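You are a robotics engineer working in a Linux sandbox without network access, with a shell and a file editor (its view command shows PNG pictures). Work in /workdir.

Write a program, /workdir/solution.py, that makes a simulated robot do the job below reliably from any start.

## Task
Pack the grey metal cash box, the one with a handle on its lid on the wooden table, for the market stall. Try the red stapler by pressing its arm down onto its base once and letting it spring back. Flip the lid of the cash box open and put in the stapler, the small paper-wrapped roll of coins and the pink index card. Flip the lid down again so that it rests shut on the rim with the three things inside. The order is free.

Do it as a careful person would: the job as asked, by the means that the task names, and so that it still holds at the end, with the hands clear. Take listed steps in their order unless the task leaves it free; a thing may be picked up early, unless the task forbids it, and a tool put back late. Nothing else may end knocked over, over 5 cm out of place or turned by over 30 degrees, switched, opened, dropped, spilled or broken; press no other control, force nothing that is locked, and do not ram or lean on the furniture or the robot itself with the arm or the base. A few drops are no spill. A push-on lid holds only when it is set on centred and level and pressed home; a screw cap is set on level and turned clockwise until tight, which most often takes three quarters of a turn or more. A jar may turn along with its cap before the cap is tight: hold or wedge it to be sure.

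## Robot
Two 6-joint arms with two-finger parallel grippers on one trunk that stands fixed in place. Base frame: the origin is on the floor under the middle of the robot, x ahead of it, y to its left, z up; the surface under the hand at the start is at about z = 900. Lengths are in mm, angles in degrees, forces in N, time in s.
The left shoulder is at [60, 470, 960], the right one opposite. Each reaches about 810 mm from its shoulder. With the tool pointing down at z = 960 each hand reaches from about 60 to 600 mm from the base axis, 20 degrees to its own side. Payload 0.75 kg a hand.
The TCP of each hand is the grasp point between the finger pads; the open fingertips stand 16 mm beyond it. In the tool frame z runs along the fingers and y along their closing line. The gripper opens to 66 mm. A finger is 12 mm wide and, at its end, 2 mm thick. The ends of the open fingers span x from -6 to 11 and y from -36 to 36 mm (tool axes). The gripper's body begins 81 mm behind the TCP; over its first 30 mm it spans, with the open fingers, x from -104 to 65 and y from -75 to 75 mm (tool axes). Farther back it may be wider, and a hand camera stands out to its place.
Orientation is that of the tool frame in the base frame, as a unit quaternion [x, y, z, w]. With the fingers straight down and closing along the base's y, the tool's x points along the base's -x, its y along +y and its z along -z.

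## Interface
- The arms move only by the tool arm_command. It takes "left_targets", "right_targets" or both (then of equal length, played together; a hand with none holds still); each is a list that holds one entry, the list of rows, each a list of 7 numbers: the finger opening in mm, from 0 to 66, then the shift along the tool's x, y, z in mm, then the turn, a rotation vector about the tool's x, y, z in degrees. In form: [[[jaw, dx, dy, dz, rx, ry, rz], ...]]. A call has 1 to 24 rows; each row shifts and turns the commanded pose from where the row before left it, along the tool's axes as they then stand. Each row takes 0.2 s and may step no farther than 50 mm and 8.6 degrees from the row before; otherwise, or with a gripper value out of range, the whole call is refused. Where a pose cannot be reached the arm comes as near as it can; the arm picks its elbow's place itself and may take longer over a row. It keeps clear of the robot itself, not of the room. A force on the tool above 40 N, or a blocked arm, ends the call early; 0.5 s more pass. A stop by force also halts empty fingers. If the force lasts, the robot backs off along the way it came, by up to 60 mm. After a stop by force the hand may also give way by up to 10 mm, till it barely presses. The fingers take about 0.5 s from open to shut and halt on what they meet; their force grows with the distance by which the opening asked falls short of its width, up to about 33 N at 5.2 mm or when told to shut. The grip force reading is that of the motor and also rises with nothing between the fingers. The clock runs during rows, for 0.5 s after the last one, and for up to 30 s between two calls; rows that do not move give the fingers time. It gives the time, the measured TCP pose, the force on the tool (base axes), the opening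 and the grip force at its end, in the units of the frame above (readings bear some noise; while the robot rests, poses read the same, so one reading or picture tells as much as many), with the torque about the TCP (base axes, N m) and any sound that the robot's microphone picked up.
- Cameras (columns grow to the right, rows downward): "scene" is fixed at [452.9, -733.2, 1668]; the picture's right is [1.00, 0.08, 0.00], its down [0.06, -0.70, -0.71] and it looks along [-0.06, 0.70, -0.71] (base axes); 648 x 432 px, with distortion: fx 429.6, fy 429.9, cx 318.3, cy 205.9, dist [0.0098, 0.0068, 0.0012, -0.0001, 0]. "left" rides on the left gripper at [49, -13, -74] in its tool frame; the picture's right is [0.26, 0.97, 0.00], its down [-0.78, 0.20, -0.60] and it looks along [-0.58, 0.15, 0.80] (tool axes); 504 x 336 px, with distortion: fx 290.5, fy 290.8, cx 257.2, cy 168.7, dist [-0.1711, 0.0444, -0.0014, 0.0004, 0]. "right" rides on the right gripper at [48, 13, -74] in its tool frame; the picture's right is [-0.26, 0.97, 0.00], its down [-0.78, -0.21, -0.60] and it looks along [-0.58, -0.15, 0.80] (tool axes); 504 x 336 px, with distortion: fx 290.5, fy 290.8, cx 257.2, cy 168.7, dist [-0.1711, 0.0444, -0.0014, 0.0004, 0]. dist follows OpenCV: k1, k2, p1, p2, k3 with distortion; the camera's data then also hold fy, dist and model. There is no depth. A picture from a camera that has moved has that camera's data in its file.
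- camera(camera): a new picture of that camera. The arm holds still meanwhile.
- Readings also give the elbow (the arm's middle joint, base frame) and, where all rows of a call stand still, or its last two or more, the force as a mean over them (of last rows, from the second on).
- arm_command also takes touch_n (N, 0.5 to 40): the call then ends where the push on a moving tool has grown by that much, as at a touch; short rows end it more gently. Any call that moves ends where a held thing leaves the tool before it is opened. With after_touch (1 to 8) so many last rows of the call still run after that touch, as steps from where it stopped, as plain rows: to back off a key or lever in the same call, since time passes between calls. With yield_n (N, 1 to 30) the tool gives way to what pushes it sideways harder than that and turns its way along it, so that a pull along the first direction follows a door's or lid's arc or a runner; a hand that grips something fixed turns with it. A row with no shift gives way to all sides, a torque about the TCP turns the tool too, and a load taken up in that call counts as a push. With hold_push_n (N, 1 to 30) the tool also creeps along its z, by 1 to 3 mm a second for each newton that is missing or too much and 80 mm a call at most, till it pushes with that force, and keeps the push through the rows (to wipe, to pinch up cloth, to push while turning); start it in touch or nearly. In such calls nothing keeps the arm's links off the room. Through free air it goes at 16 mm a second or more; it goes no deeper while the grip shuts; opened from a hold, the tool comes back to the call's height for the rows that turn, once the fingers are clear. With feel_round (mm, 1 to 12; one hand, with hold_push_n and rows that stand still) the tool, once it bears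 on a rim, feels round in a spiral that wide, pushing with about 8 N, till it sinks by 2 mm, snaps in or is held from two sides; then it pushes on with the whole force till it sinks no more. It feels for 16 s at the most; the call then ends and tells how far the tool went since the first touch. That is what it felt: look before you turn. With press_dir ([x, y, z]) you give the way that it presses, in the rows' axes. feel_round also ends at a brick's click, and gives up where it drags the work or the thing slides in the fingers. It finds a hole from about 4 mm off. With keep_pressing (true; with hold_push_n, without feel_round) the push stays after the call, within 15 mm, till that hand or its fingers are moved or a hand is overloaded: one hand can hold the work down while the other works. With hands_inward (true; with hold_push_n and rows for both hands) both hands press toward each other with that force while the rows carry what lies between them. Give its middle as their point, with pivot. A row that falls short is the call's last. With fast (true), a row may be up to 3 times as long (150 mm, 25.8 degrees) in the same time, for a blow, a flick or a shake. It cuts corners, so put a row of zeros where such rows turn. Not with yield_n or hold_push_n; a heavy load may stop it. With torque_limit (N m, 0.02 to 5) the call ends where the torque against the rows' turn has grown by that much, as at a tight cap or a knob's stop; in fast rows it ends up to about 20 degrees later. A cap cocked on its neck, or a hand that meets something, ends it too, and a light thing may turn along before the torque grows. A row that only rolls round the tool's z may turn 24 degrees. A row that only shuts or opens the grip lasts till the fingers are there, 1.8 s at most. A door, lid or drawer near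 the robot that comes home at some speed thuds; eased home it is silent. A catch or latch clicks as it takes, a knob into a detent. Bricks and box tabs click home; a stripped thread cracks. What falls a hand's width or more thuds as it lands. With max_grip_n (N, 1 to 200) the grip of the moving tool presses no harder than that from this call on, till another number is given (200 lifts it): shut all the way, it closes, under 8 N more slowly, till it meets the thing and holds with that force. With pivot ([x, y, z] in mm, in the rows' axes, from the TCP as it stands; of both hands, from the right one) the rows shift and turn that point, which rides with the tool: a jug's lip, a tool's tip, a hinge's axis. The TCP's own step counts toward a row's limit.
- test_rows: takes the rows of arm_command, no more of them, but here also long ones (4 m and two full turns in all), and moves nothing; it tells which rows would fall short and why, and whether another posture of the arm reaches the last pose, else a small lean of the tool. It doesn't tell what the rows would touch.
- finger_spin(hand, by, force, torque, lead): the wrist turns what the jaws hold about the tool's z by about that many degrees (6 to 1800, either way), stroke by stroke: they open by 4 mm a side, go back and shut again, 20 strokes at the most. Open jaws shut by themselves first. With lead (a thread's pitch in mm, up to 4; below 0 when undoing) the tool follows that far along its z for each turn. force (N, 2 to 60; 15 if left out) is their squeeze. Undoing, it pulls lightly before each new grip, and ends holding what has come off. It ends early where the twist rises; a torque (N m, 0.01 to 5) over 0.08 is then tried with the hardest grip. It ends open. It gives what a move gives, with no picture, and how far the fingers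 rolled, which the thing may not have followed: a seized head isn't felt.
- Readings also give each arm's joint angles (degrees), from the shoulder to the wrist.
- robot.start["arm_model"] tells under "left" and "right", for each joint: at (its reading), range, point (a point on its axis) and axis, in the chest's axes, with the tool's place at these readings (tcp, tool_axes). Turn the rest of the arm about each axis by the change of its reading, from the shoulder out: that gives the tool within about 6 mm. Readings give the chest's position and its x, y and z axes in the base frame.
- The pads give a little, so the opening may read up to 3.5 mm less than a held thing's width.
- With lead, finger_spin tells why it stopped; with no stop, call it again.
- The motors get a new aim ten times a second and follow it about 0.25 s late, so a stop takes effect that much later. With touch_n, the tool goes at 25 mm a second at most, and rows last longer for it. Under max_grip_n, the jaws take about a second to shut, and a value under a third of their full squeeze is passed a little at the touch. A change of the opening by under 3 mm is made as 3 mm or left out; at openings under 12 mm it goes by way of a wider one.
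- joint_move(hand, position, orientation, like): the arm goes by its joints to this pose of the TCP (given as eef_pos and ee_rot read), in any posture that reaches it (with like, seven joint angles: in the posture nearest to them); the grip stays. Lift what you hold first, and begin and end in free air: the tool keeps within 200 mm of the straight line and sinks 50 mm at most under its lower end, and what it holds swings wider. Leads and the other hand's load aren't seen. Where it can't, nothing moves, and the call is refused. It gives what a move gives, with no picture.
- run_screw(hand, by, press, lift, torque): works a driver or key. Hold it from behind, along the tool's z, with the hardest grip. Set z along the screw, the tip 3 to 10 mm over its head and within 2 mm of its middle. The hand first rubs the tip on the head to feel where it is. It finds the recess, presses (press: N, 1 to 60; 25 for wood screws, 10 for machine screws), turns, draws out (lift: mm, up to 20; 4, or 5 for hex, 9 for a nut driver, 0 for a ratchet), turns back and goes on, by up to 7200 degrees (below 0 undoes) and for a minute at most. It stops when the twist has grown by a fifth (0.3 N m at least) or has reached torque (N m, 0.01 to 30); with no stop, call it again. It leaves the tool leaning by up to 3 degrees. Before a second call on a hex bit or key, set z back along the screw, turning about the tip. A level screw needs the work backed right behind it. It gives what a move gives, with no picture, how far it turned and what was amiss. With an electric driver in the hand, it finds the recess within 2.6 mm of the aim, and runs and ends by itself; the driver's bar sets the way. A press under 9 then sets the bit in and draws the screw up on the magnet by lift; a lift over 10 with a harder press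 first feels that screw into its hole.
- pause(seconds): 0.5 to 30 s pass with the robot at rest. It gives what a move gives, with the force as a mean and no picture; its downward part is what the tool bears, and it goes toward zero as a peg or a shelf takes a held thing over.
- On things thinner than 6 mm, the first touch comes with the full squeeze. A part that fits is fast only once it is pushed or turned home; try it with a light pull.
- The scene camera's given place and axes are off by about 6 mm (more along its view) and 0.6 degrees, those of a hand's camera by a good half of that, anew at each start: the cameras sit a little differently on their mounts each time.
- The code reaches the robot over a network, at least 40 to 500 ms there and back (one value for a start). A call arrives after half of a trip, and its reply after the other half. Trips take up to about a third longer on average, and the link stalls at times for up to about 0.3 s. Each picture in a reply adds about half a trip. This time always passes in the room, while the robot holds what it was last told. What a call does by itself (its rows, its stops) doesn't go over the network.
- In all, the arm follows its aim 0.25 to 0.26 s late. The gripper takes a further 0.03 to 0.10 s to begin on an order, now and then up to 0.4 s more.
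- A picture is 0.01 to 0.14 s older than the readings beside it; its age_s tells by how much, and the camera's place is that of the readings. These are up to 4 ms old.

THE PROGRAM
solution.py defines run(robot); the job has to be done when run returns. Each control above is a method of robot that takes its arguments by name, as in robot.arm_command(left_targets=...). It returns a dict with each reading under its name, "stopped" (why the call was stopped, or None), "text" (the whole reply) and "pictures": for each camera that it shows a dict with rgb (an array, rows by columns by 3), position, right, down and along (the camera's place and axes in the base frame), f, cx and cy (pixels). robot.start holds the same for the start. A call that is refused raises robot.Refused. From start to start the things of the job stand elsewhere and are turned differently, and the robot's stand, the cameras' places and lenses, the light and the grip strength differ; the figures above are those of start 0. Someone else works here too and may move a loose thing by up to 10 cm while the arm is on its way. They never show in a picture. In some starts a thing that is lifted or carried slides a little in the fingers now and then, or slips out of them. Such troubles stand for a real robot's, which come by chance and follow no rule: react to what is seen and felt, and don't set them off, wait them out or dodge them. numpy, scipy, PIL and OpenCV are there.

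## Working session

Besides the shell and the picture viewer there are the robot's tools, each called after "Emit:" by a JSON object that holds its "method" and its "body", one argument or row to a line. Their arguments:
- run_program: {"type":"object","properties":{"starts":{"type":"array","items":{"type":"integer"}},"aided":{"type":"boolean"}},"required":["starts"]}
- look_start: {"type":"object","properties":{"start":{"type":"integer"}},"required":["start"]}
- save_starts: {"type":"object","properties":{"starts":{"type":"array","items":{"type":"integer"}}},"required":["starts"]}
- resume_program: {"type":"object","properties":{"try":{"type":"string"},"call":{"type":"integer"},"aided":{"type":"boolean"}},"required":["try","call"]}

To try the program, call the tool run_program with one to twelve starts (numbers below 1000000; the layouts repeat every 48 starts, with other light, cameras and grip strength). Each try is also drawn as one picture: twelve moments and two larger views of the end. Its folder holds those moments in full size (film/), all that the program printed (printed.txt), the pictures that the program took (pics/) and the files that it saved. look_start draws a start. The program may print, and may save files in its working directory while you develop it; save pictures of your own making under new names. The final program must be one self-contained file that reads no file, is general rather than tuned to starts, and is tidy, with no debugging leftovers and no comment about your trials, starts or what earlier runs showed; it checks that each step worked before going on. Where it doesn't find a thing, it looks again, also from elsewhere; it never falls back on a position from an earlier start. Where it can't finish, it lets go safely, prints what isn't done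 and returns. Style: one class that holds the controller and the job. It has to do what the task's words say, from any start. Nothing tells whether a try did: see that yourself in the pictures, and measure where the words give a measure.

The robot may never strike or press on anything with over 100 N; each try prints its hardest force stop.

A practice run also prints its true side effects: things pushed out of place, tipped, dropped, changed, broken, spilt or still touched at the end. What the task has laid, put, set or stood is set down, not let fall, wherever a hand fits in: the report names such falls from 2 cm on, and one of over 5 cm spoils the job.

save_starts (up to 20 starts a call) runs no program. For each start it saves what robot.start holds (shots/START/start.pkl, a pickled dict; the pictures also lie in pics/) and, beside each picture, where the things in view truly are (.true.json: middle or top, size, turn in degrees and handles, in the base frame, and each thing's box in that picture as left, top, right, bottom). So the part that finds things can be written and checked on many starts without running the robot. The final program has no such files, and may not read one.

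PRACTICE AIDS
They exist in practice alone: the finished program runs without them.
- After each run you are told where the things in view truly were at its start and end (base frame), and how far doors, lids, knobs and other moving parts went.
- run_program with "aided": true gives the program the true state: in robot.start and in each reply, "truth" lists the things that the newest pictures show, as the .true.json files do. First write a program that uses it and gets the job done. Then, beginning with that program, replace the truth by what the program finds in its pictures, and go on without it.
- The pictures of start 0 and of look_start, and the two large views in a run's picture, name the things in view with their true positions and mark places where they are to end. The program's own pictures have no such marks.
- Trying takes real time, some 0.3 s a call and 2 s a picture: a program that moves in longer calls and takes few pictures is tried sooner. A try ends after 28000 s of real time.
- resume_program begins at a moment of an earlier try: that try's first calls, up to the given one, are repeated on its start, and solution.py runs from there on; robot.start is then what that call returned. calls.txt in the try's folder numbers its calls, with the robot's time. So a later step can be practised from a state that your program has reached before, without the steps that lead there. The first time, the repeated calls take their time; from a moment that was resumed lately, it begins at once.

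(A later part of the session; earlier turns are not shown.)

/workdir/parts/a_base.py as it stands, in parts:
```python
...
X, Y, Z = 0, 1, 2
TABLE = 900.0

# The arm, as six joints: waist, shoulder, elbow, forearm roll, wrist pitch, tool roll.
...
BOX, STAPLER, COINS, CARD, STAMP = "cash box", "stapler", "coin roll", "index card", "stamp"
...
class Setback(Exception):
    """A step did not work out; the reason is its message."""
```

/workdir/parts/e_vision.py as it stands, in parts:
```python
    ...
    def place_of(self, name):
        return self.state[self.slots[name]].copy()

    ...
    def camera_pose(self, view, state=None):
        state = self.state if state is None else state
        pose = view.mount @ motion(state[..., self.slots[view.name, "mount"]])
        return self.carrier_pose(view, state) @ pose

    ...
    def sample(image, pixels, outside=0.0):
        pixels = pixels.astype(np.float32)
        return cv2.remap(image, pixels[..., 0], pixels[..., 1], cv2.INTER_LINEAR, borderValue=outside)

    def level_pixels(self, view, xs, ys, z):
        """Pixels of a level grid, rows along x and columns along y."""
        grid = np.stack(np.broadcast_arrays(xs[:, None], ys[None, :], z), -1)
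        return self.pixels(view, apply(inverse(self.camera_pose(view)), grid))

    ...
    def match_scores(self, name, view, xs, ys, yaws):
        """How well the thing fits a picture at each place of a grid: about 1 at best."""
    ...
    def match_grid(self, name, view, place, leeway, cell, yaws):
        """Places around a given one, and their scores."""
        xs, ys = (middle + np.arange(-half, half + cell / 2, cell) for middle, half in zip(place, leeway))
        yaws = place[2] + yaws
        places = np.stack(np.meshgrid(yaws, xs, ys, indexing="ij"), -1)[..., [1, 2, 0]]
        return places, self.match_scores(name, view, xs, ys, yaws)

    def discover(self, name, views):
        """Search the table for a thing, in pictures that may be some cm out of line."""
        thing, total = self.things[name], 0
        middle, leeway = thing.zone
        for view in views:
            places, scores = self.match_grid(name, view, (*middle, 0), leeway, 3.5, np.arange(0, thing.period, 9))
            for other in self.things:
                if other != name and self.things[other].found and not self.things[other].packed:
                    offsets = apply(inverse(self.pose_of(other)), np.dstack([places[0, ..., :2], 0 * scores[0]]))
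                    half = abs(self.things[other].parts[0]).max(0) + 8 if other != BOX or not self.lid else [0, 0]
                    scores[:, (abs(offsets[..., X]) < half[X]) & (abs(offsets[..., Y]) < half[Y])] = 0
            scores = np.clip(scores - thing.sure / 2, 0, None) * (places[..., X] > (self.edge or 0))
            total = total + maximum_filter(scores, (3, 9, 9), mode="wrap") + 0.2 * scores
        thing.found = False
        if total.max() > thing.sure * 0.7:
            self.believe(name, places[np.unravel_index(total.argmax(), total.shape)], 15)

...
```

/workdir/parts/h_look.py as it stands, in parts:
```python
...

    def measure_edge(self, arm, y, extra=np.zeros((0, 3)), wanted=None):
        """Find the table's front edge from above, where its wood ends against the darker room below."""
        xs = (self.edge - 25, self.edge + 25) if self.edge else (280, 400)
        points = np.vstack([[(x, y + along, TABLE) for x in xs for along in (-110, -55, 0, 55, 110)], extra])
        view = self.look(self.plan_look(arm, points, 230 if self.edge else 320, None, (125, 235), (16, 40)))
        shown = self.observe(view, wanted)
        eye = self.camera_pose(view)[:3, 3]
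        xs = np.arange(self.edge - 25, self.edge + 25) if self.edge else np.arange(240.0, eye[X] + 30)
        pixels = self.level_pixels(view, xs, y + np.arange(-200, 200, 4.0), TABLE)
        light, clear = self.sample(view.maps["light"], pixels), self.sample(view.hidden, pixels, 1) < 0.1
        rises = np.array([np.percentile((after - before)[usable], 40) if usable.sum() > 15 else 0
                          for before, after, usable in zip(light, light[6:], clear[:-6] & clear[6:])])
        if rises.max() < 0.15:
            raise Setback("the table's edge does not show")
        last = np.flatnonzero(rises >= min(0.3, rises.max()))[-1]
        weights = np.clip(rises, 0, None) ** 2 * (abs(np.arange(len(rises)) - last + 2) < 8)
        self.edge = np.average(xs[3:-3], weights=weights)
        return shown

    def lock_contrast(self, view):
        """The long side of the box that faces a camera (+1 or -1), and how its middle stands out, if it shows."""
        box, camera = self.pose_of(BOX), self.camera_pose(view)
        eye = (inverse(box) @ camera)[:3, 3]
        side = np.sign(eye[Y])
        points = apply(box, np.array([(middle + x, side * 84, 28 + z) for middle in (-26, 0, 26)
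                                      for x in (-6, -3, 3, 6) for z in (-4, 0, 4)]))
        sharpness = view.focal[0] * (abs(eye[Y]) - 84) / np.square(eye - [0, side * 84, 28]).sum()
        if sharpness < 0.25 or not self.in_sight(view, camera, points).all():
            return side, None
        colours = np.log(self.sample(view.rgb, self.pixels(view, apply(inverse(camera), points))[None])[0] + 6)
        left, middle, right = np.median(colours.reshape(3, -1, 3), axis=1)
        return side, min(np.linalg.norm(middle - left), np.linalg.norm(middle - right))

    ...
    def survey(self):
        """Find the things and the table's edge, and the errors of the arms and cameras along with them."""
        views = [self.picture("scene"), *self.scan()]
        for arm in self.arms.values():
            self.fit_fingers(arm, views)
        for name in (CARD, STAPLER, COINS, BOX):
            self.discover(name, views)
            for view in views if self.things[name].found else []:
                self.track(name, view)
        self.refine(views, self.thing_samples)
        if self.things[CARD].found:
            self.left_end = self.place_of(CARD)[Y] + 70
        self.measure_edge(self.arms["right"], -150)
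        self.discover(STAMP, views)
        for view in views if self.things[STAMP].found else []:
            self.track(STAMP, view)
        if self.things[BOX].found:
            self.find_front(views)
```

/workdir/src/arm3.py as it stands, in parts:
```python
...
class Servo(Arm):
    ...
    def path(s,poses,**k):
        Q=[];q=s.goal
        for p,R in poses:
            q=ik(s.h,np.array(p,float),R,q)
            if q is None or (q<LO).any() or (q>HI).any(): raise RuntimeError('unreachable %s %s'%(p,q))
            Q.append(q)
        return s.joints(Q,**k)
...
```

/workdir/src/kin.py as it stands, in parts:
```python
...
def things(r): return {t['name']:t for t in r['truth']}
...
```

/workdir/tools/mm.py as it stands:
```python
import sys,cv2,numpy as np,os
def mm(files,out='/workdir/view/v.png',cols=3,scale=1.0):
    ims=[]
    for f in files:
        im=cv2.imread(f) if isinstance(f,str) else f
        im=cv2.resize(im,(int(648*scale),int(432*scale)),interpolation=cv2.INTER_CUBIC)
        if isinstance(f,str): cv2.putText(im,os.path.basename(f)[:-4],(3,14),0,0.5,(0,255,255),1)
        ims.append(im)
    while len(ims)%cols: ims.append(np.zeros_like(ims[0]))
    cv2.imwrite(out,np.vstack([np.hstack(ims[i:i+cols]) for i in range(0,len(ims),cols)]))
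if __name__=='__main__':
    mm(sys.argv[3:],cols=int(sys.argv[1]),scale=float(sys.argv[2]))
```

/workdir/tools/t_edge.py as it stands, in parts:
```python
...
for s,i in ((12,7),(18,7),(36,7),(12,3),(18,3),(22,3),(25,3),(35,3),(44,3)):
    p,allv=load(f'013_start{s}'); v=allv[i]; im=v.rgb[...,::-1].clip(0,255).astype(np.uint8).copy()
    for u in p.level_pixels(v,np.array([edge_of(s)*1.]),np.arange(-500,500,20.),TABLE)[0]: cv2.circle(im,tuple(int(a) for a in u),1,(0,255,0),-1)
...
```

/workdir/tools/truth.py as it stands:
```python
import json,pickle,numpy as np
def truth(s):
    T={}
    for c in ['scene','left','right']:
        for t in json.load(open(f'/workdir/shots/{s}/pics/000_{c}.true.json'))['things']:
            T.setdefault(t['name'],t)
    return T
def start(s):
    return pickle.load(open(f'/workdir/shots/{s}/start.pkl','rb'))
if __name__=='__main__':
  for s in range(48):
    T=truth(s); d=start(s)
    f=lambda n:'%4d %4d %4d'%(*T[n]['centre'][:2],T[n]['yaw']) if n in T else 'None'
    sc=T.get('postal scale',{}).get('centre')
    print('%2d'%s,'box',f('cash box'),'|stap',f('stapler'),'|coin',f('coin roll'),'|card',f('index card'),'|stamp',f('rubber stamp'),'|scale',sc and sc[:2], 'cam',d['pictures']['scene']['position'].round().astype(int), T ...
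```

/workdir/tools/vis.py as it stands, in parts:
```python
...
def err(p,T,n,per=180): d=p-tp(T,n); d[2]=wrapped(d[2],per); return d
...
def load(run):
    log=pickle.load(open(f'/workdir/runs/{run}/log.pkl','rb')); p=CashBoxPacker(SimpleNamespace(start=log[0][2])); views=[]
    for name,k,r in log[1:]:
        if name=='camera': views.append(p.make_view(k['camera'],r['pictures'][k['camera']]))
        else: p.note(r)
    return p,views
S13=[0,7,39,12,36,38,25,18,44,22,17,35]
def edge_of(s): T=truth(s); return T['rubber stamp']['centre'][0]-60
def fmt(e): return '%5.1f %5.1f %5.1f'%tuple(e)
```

View /workdir/view/v.png

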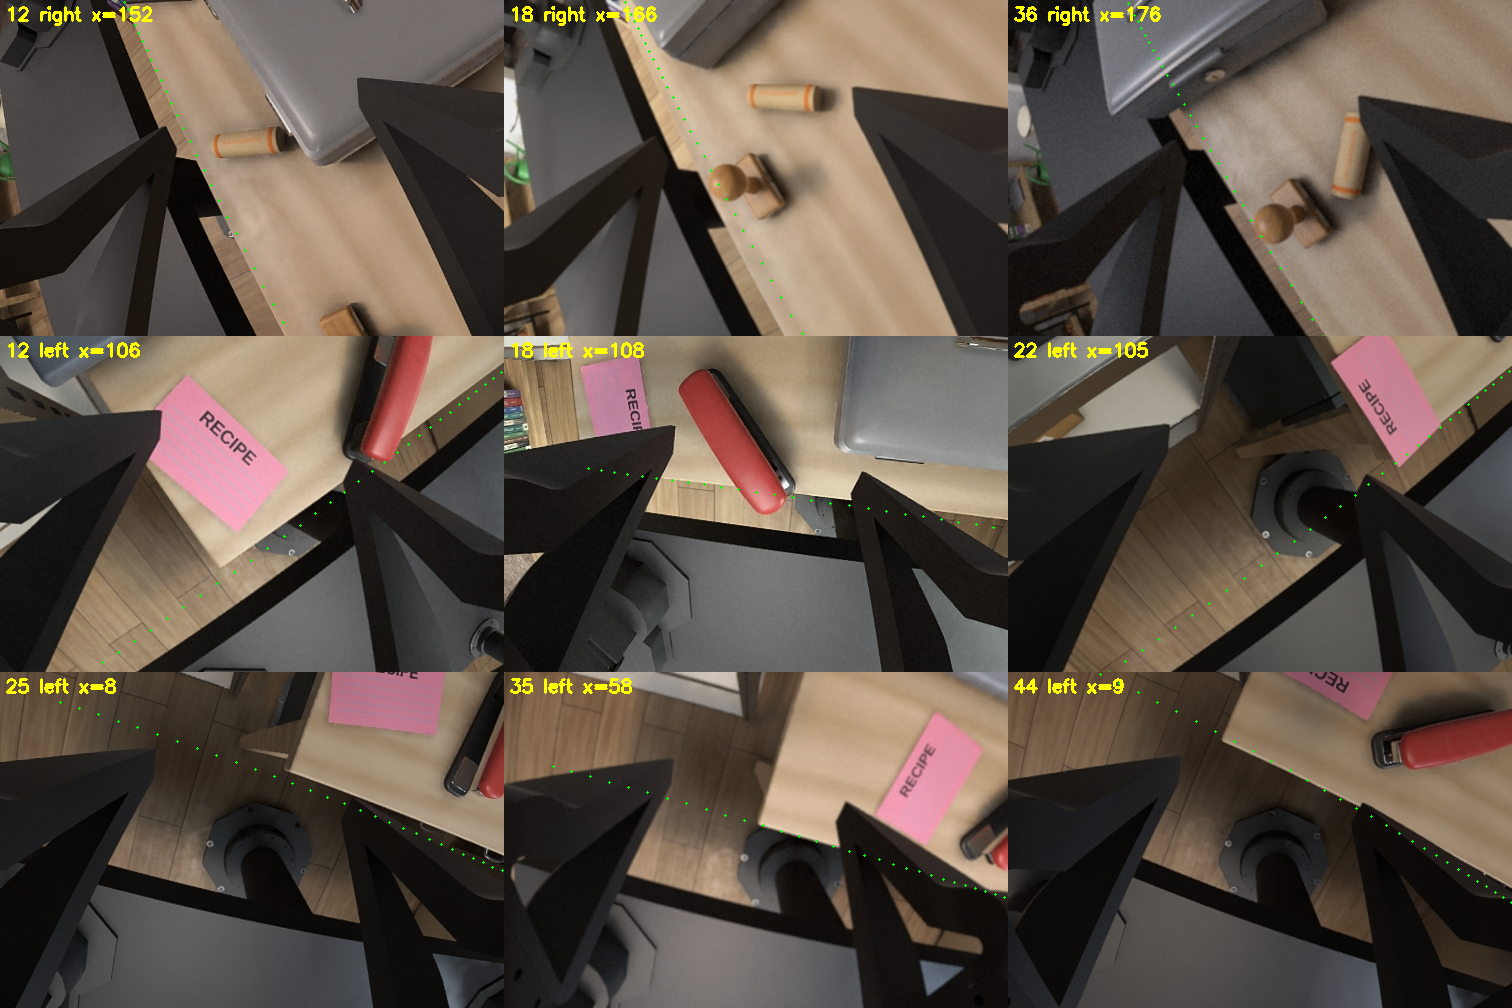

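```bash
cd /workdir/tools; cat > t_edge2.py <<'EOF'
from vis import *
import os
out=[]
for s in S13:
    f=f'/tmp/sur{s}.pkl'
    p,allv=load(f'013_start{s}'); T=truth(s); views=[allv[i] for i in(0,1,2,4,5,6)]
    if os.path.exists(f): p.state,p.covariance,p.things,p.left_end=pickle.load(open(f,'rb'))
    else:
        p.picture=lambda n:views[0]; p.scan=lambda:views[1:]; p.plan_look=lambda *a:0; p.look=lambda *a:allv[7]
        try: p.survey()
        except Setback as e: pass
        pickle.dump((p.state,p.covariance,p.things,p.left_end),open(f,'wb'))
    e0=edge_of(s)+err(p.place_of(CARD),T,CARD)[0]
    rows=[]
    for v in allv:
        xs=np.arange(230,450.); ys=np.arange(-450,p.left_end-20,4.)
        px=p.level_pixels(v,xs,ys,TABLE); L=p.sample(v.maps['light'],px); H=p.sample(v.hidden,px,1)<.1
        woody=(abs(L)<.3)&H
        for c in('pink','red','orange','grey'): woody&=p.sample(v.maps[c],px)<.4
        r=[]
        for i in range(3,len(xs)-20):
            u=H[i-3]&woody[i+3:i+20].all(0)
            r.append(np.percentile((L[i+3]-L[i-3])[u],40) if u.sum()>12 else np.nan)
        r=np.array(r); x=xs[3:-20]-e0
        rows.append(np.interp(np.arange(-100,60),x,r,left=np.nan,right=np.nan))
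        near=np.nan_to_num(r)*(abs(x)<10); on=np.nan_to_num(r)*(x>12)
        print('%s:%4d %4.2f@%3d/%4.2f'%(v.name[0],p.camera_pose(v)[0,3]-e0,near.max(),x[near.argmax()],on.max()),end=' |')
    print(); R=np.array(rows); im=np.where(np.isnan(R)[...,None],[90,0,0],(np.nan_to_num(R).clip(0,.4)*630)[...,None]*[1,1,1]).astype(np.uint8)
    out+=[im,np.full((1,160,3),(0,120,0),np.uint8)]
cv2.imwrite('/workdir/view/v.png',cv2.resize(np.vstack(out),None,fx=6,fy=6,interpolation=0))
EOF
python3 t_edge2.py
```

```text
s: 166 0.41@  2/0.03 |l: -15 1.75@  0/0.00 |l: -30 1.36@ -3/0.03 |l: 103 0.75@  1/0.03 |r:-104 0.75@ -3/0.03 |r: -69 1.00@ -1/0.04 |r: -30 1.07@  0/0.03 |r: 115 0.38@  3/0.04 |
s: 416 0.41@  0/0.02 |l: -75 0.35@ -9/0.04 |l:  34 1.25@ -2/0.04 |l:  66 -0.00@-103/0.04 |r:-124 0.21@ -9/0.03 |r: -91 0.69@ -9/0.03 |r:  55 0.51@  0/0.02 |r:  73 1.01@ -3/0.01 |
s: 190 1.45@  2/0.02 |l:-171 0.37@ -9/0.02 |l: -22 1.14@ -1/0.02 |l:  17 0.00@-152/0.00 |r:-169 0.25@ -9/0.04 |r:-115 0.67@ -7/0.03 |r:  -2 0.36@  3/0.01 |r:  14 1.48@  2/0.03 |
s:-314 0.29@ -9/0.04 |l: -57 1.00@ -3/0.02 |l: -44 1.06@ -2/0.02 |l: 113 0.75@  2/0.04 |r: -41 0.32@  0/0.04 |r: 136 0.29@  5/0.03 |r: 167 0.22@  6/0.03 |r: 154 0.26@  5/0.03 |
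s:-519 0.20@ -2/0.05 |l: -10 1.67@  0/0.05 |l: -57 1.21@ -3/0.09 |l: 107 0.62@ -1/0.06 |r: -60 0.33@ -4/0.05 |r: 142 0.26@ -1/0.04 |r: 134 0.34@  0/0.04 |r: 174 0.28@  0/0.06 |
s:-291 0.33@ -9/0.03 |l: -29 0.67@ -1/0.03 |l:  72 1.18@  1/0.03 |l: 111 0.90@  2/1.05 |r: -72 0.79@ -4/0.03 |r: -25 0.42@ -1/0.02 |r: -27 0.76@  0/0.03 |r: 115 0.34@  2/0.02 |
s:-263 0.57@ -6/-0.00 |l:-168 0.38@ -8/-0.00 |l: -24 0.93@ -3/0.00 |l:   2 1.51@  3/0.01 |r:-122 0.72@ -8/0.04 |r:-182 0.44@ -9/0.00 |r:-107 0.49@ -5/-0.00 |r:  13 1.29@  1/0.03 |
s:   9 0.72@  0/0.03 |l: -31 0.49@ -2/0.02 |l:  75 1.23@  0/0.06 |l: 108 0.66@  0/0.03 |r: -51 0.33@ -2/0.06 |r: 146 0.05@  0/0.04 |r: 162 0.08@  0/0.03 |r: 164 0.09@  1/0.03 |
s: -39 0.69@  0/-0.00 |l:-129 0.82@ -9/-0.00 |l: -44 0.94@ -2/-0.00 |l:   9 1.23@  0/-0.00 |r:-159 0.26@ -6/0.03 |r:  44 0.96@  1/0.03 |r:  -5 0.65@  0/-0.00 |r:  48 1.00@  1/0.03 |
s: 268 0.56@  1/0.02 |l: -10 0.00@-53/0.00 |l: -40 0.90@ -2/0.02 |l: 106 0.00@-53/0.00 |r: 101 0.72@  0/0.05 |r: -21 0.93@ -3/0.04 |r: -51 1.06@ -3/0.02 |r: 115 0.57@  1/0.05 |
s: 316 0.88@  1/0.02 |l:-101 0.66@ -6/0.02 |l:  24 1.66@  0/0.03 |l:  63 -0.00@-105/0.02 |r:-118 0.18@  0/0.04 |r: -98 0.44@ -6/0.04 |r: -69 0.77@ -5/0.03 |r:  66 1.08@  1/0.03 |
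s: 310 0.54@  1/0.02 |l: -88 0.67@ -6/0.04 |l:  24 1.28@ -2/0.03 |l:  64 0.00@-102/0.00 |r:-115 0.19@ -5/0.04 |r:  94 0.68@  0/0.03 |r:   1 0.62@  0/0.04 |r:  93 0.57@  0/0.03 |
```

View /workdir/view/v.png

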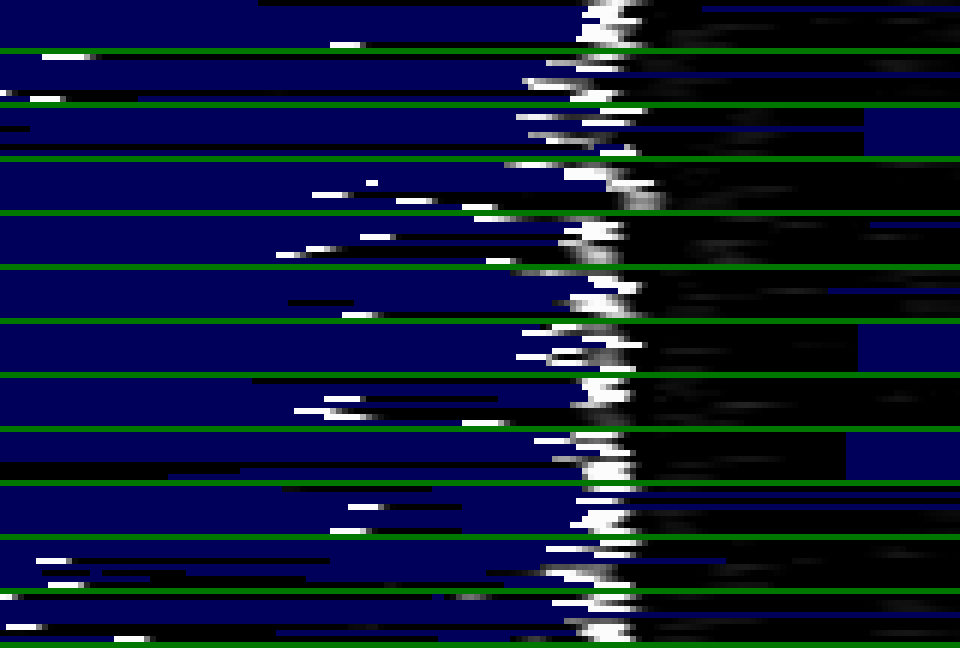

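```bash
cd /workdir; cp -r parts /tmp/parts_bak; python3 - <<'EOF'
import re
def sub(f,a,b):
    s=open(f).read(); assert s.count(a)==1,(f,a,s.count(a)); open(f,'w').write(s.replace(a,b))
f='parts/h_look.py'; s=open(f).read()
i=s.index('    def measure_edge'); j=s.index('    def lock_contrast')
s=s[:i]+'''    def edge_rises(self, view, xs, ys):
        """How plainly the table's wood begins at each x. From in front, the board's lower edge is what shows."""
        eye = self.camera_pose(view)[:3, 3]
        xs = np.arange(xs[0] - 3, xs[-1] + 20.5)
        pixels = self.level_pixels(view, xs - BOARD * np.maximum(xs - eye[X], 0) / (eye[Z] - TABLE + BOARD), ys, TABLE)
        light, clear = self.sample(view.maps["light"], pixels), self.sample(view.hidden, pixels, 1) < 0.1
        colour = np.max([self.sample(view.maps[name], pixels) for name in ("pink", "red", "orange", "grey")], 0)
        wood = clear & (abs(light) < 0.3) & (colour < 0.4)
        usable = [clear[i] & wood[i + 6:i + 24].all(0) for i in range(len(xs) - 23)]
        return np.array([max(np.percentile((light[i + 6] - light[i])[columns], 40), 0) if columns.sum() > 12 else 0
                         for i, columns in enumerate(usable)])

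    def measure_edge(self, views, xs, ys):
        """Find the table's front edge within a range, where the pictures agree on it."""
        rises = sum(np.tanh(self.edge_rises(view, xs, ys)) for view in views)
        peak = np.convolve(rises, np.ones(7), "same").argmax()
        if rises[peak] < 0.1:
            raise Setback("the table's edge does not show")
        self.edge = np.average(xs, weights=rises ** 2 * (abs(xs - xs[peak]) < 7))

'''+s[j:]
s=s.replace('''        self.measure_edge(self.arms["right"], -150)
''','''        self.measure_edge(views, np.arange(230.0, 450), np.arange(-450, self.left_end - 20, 4.0))
''')
open(f,'w').write(s)
sub('parts/a_base.py','TABLE = 900.0\n','TABLE, BOARD = 900.0, 19.0\n')
sub('parts/e_vision.py','''        return places, self.match_scores(name, view, xs, ys, yaws)
''','''        on_table = xs[:, None] > (self.edge or 0) + 25 * (name == STAMP)
        return places, self.match_scores(name, view, xs, ys, yaws) * on_table
''')
sub('parts/e_vision.py',''' * (places[..., X] > (self.edge or 0))
''','\n')
EOF
cd tools; cat > t_sur.py <<'EOF'
from vis import *
for s in S13:
    p,allv=load(f'013_start{s}'); T=truth(s); views=[allv[i] for i in(0,1,2,4,5,6)]; out='%2d'%s
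    p.picture=lambda n:views[0]; p.scan=lambda:views[1:]; p.plan_look=lambda *a:0; p.look=lambda *a:allv[7]
    try: p.survey()
    except Setback as e: out+=' '+str(e)[:12]
    e1=p.edge-edge_of(s)-err(p.place_of(CARD),T,CARD)[0]
    print(out,'edge %.1f'%e1,'|',' | '.join(fmt(err(p.place_of(n),T,n,360 if n in(BOX,STAPLER) else 180)) for n in (CARD,STAPLER,COINS,BOX,STAMP)),p.things[STAMP].found)
EOF
python3 t_sur.py
```

```text
 0 the front of edge 0.3 |  -0.1   5.7  -0.0 |   2.2   5.6   0.6 |   3.6   4.0  -0.8 |   4.0   4.8   0.4 |   4.7   9.6   4.0 True
 7 edge -1.2 |  -3.4  -4.1  -0.2 |  -4.6  -1.8   0.1 |  -5.4  -3.6   0.0 |  -5.5  -1.6  -0.5 | -17.4  -1.1 -30.4 True
39 edge 2.5 |  -3.6  -2.8   0.1 |  -3.4  -3.3   0.8 |  -1.4  -1.5  -0.3 |  -2.3  -2.4   0.6 |  27.5  43.3 -23.4 True
12 the front of edge 0.1 |  -8.8  -2.8   0.7 |  -7.5  -3.3  -0.2 |  -3.5  -3.4   0.1 |  -5.4  -0.1 -179.3 |   1.0  -4.4  16.0 True
36 edge -0.8 |   2.1  -7.2  -0.5 |   0.9  -6.0   0.1 |   0.4  -7.7  -1.3 |  -0.3  -5.9  -0.2 |   6.2 -13.1  -0.9 True
38 edge 1.0 |  -4.7  -2.4   0.1 |  -3.5  -3.5   0.7 |  -2.0  -5.0  -1.0 |  -4.1   0.4   0.1 |  -7.7  -6.9 -13.0 True
25 edge -1.1 |  -3.1  -3.5   0.3 |  -2.5  -3.8   0.1 |  -3.8  -5.1   1.4 |  -1.4  -4.3   0.5 | -12.3  -9.0  -7.1 True
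18 the front of edge 1.1 |   0.6  -4.7  -0.3 |   2.1  -4.3  -0.0 |  -0.6  -5.5   0.9 |   1.1  -6.0 -179.9 |   5.3  -7.1  -3.7 True
44 the front of edge -0.5 |  -1.2   0.7   0.7 |  -0.6  -0.4  -0.6 |  -1.2  -0.4   1.6 |   0.3   0.5   0.3 |   0.6   1.1 -18.0 True
22 the front of edge 1.7 |  -3.6  -4.0   0.1 |  -3.0  -2.9   0.6 |  -3.0  -0.4   0.0 |  -4.6  -2.3 179.8 |  -0.4   8.4  14.4 True
17 edge -0.3 |  -1.4  -3.0  -0.3 |  -2.0  -3.6  -1.0 |  -2.1  -0.5  -3.2 |  -1.7  -4.1  -0.4 |   1.2  -1.2  13.9 True
35 edge -0.2 |  -3.6   2.2   0.5 |  -3.7   2.3  -0.4 |  -2.1   0.1  -0.2 |  -3.3   2.3  -0.1 |  -0.7   0.7  18.4 True
```

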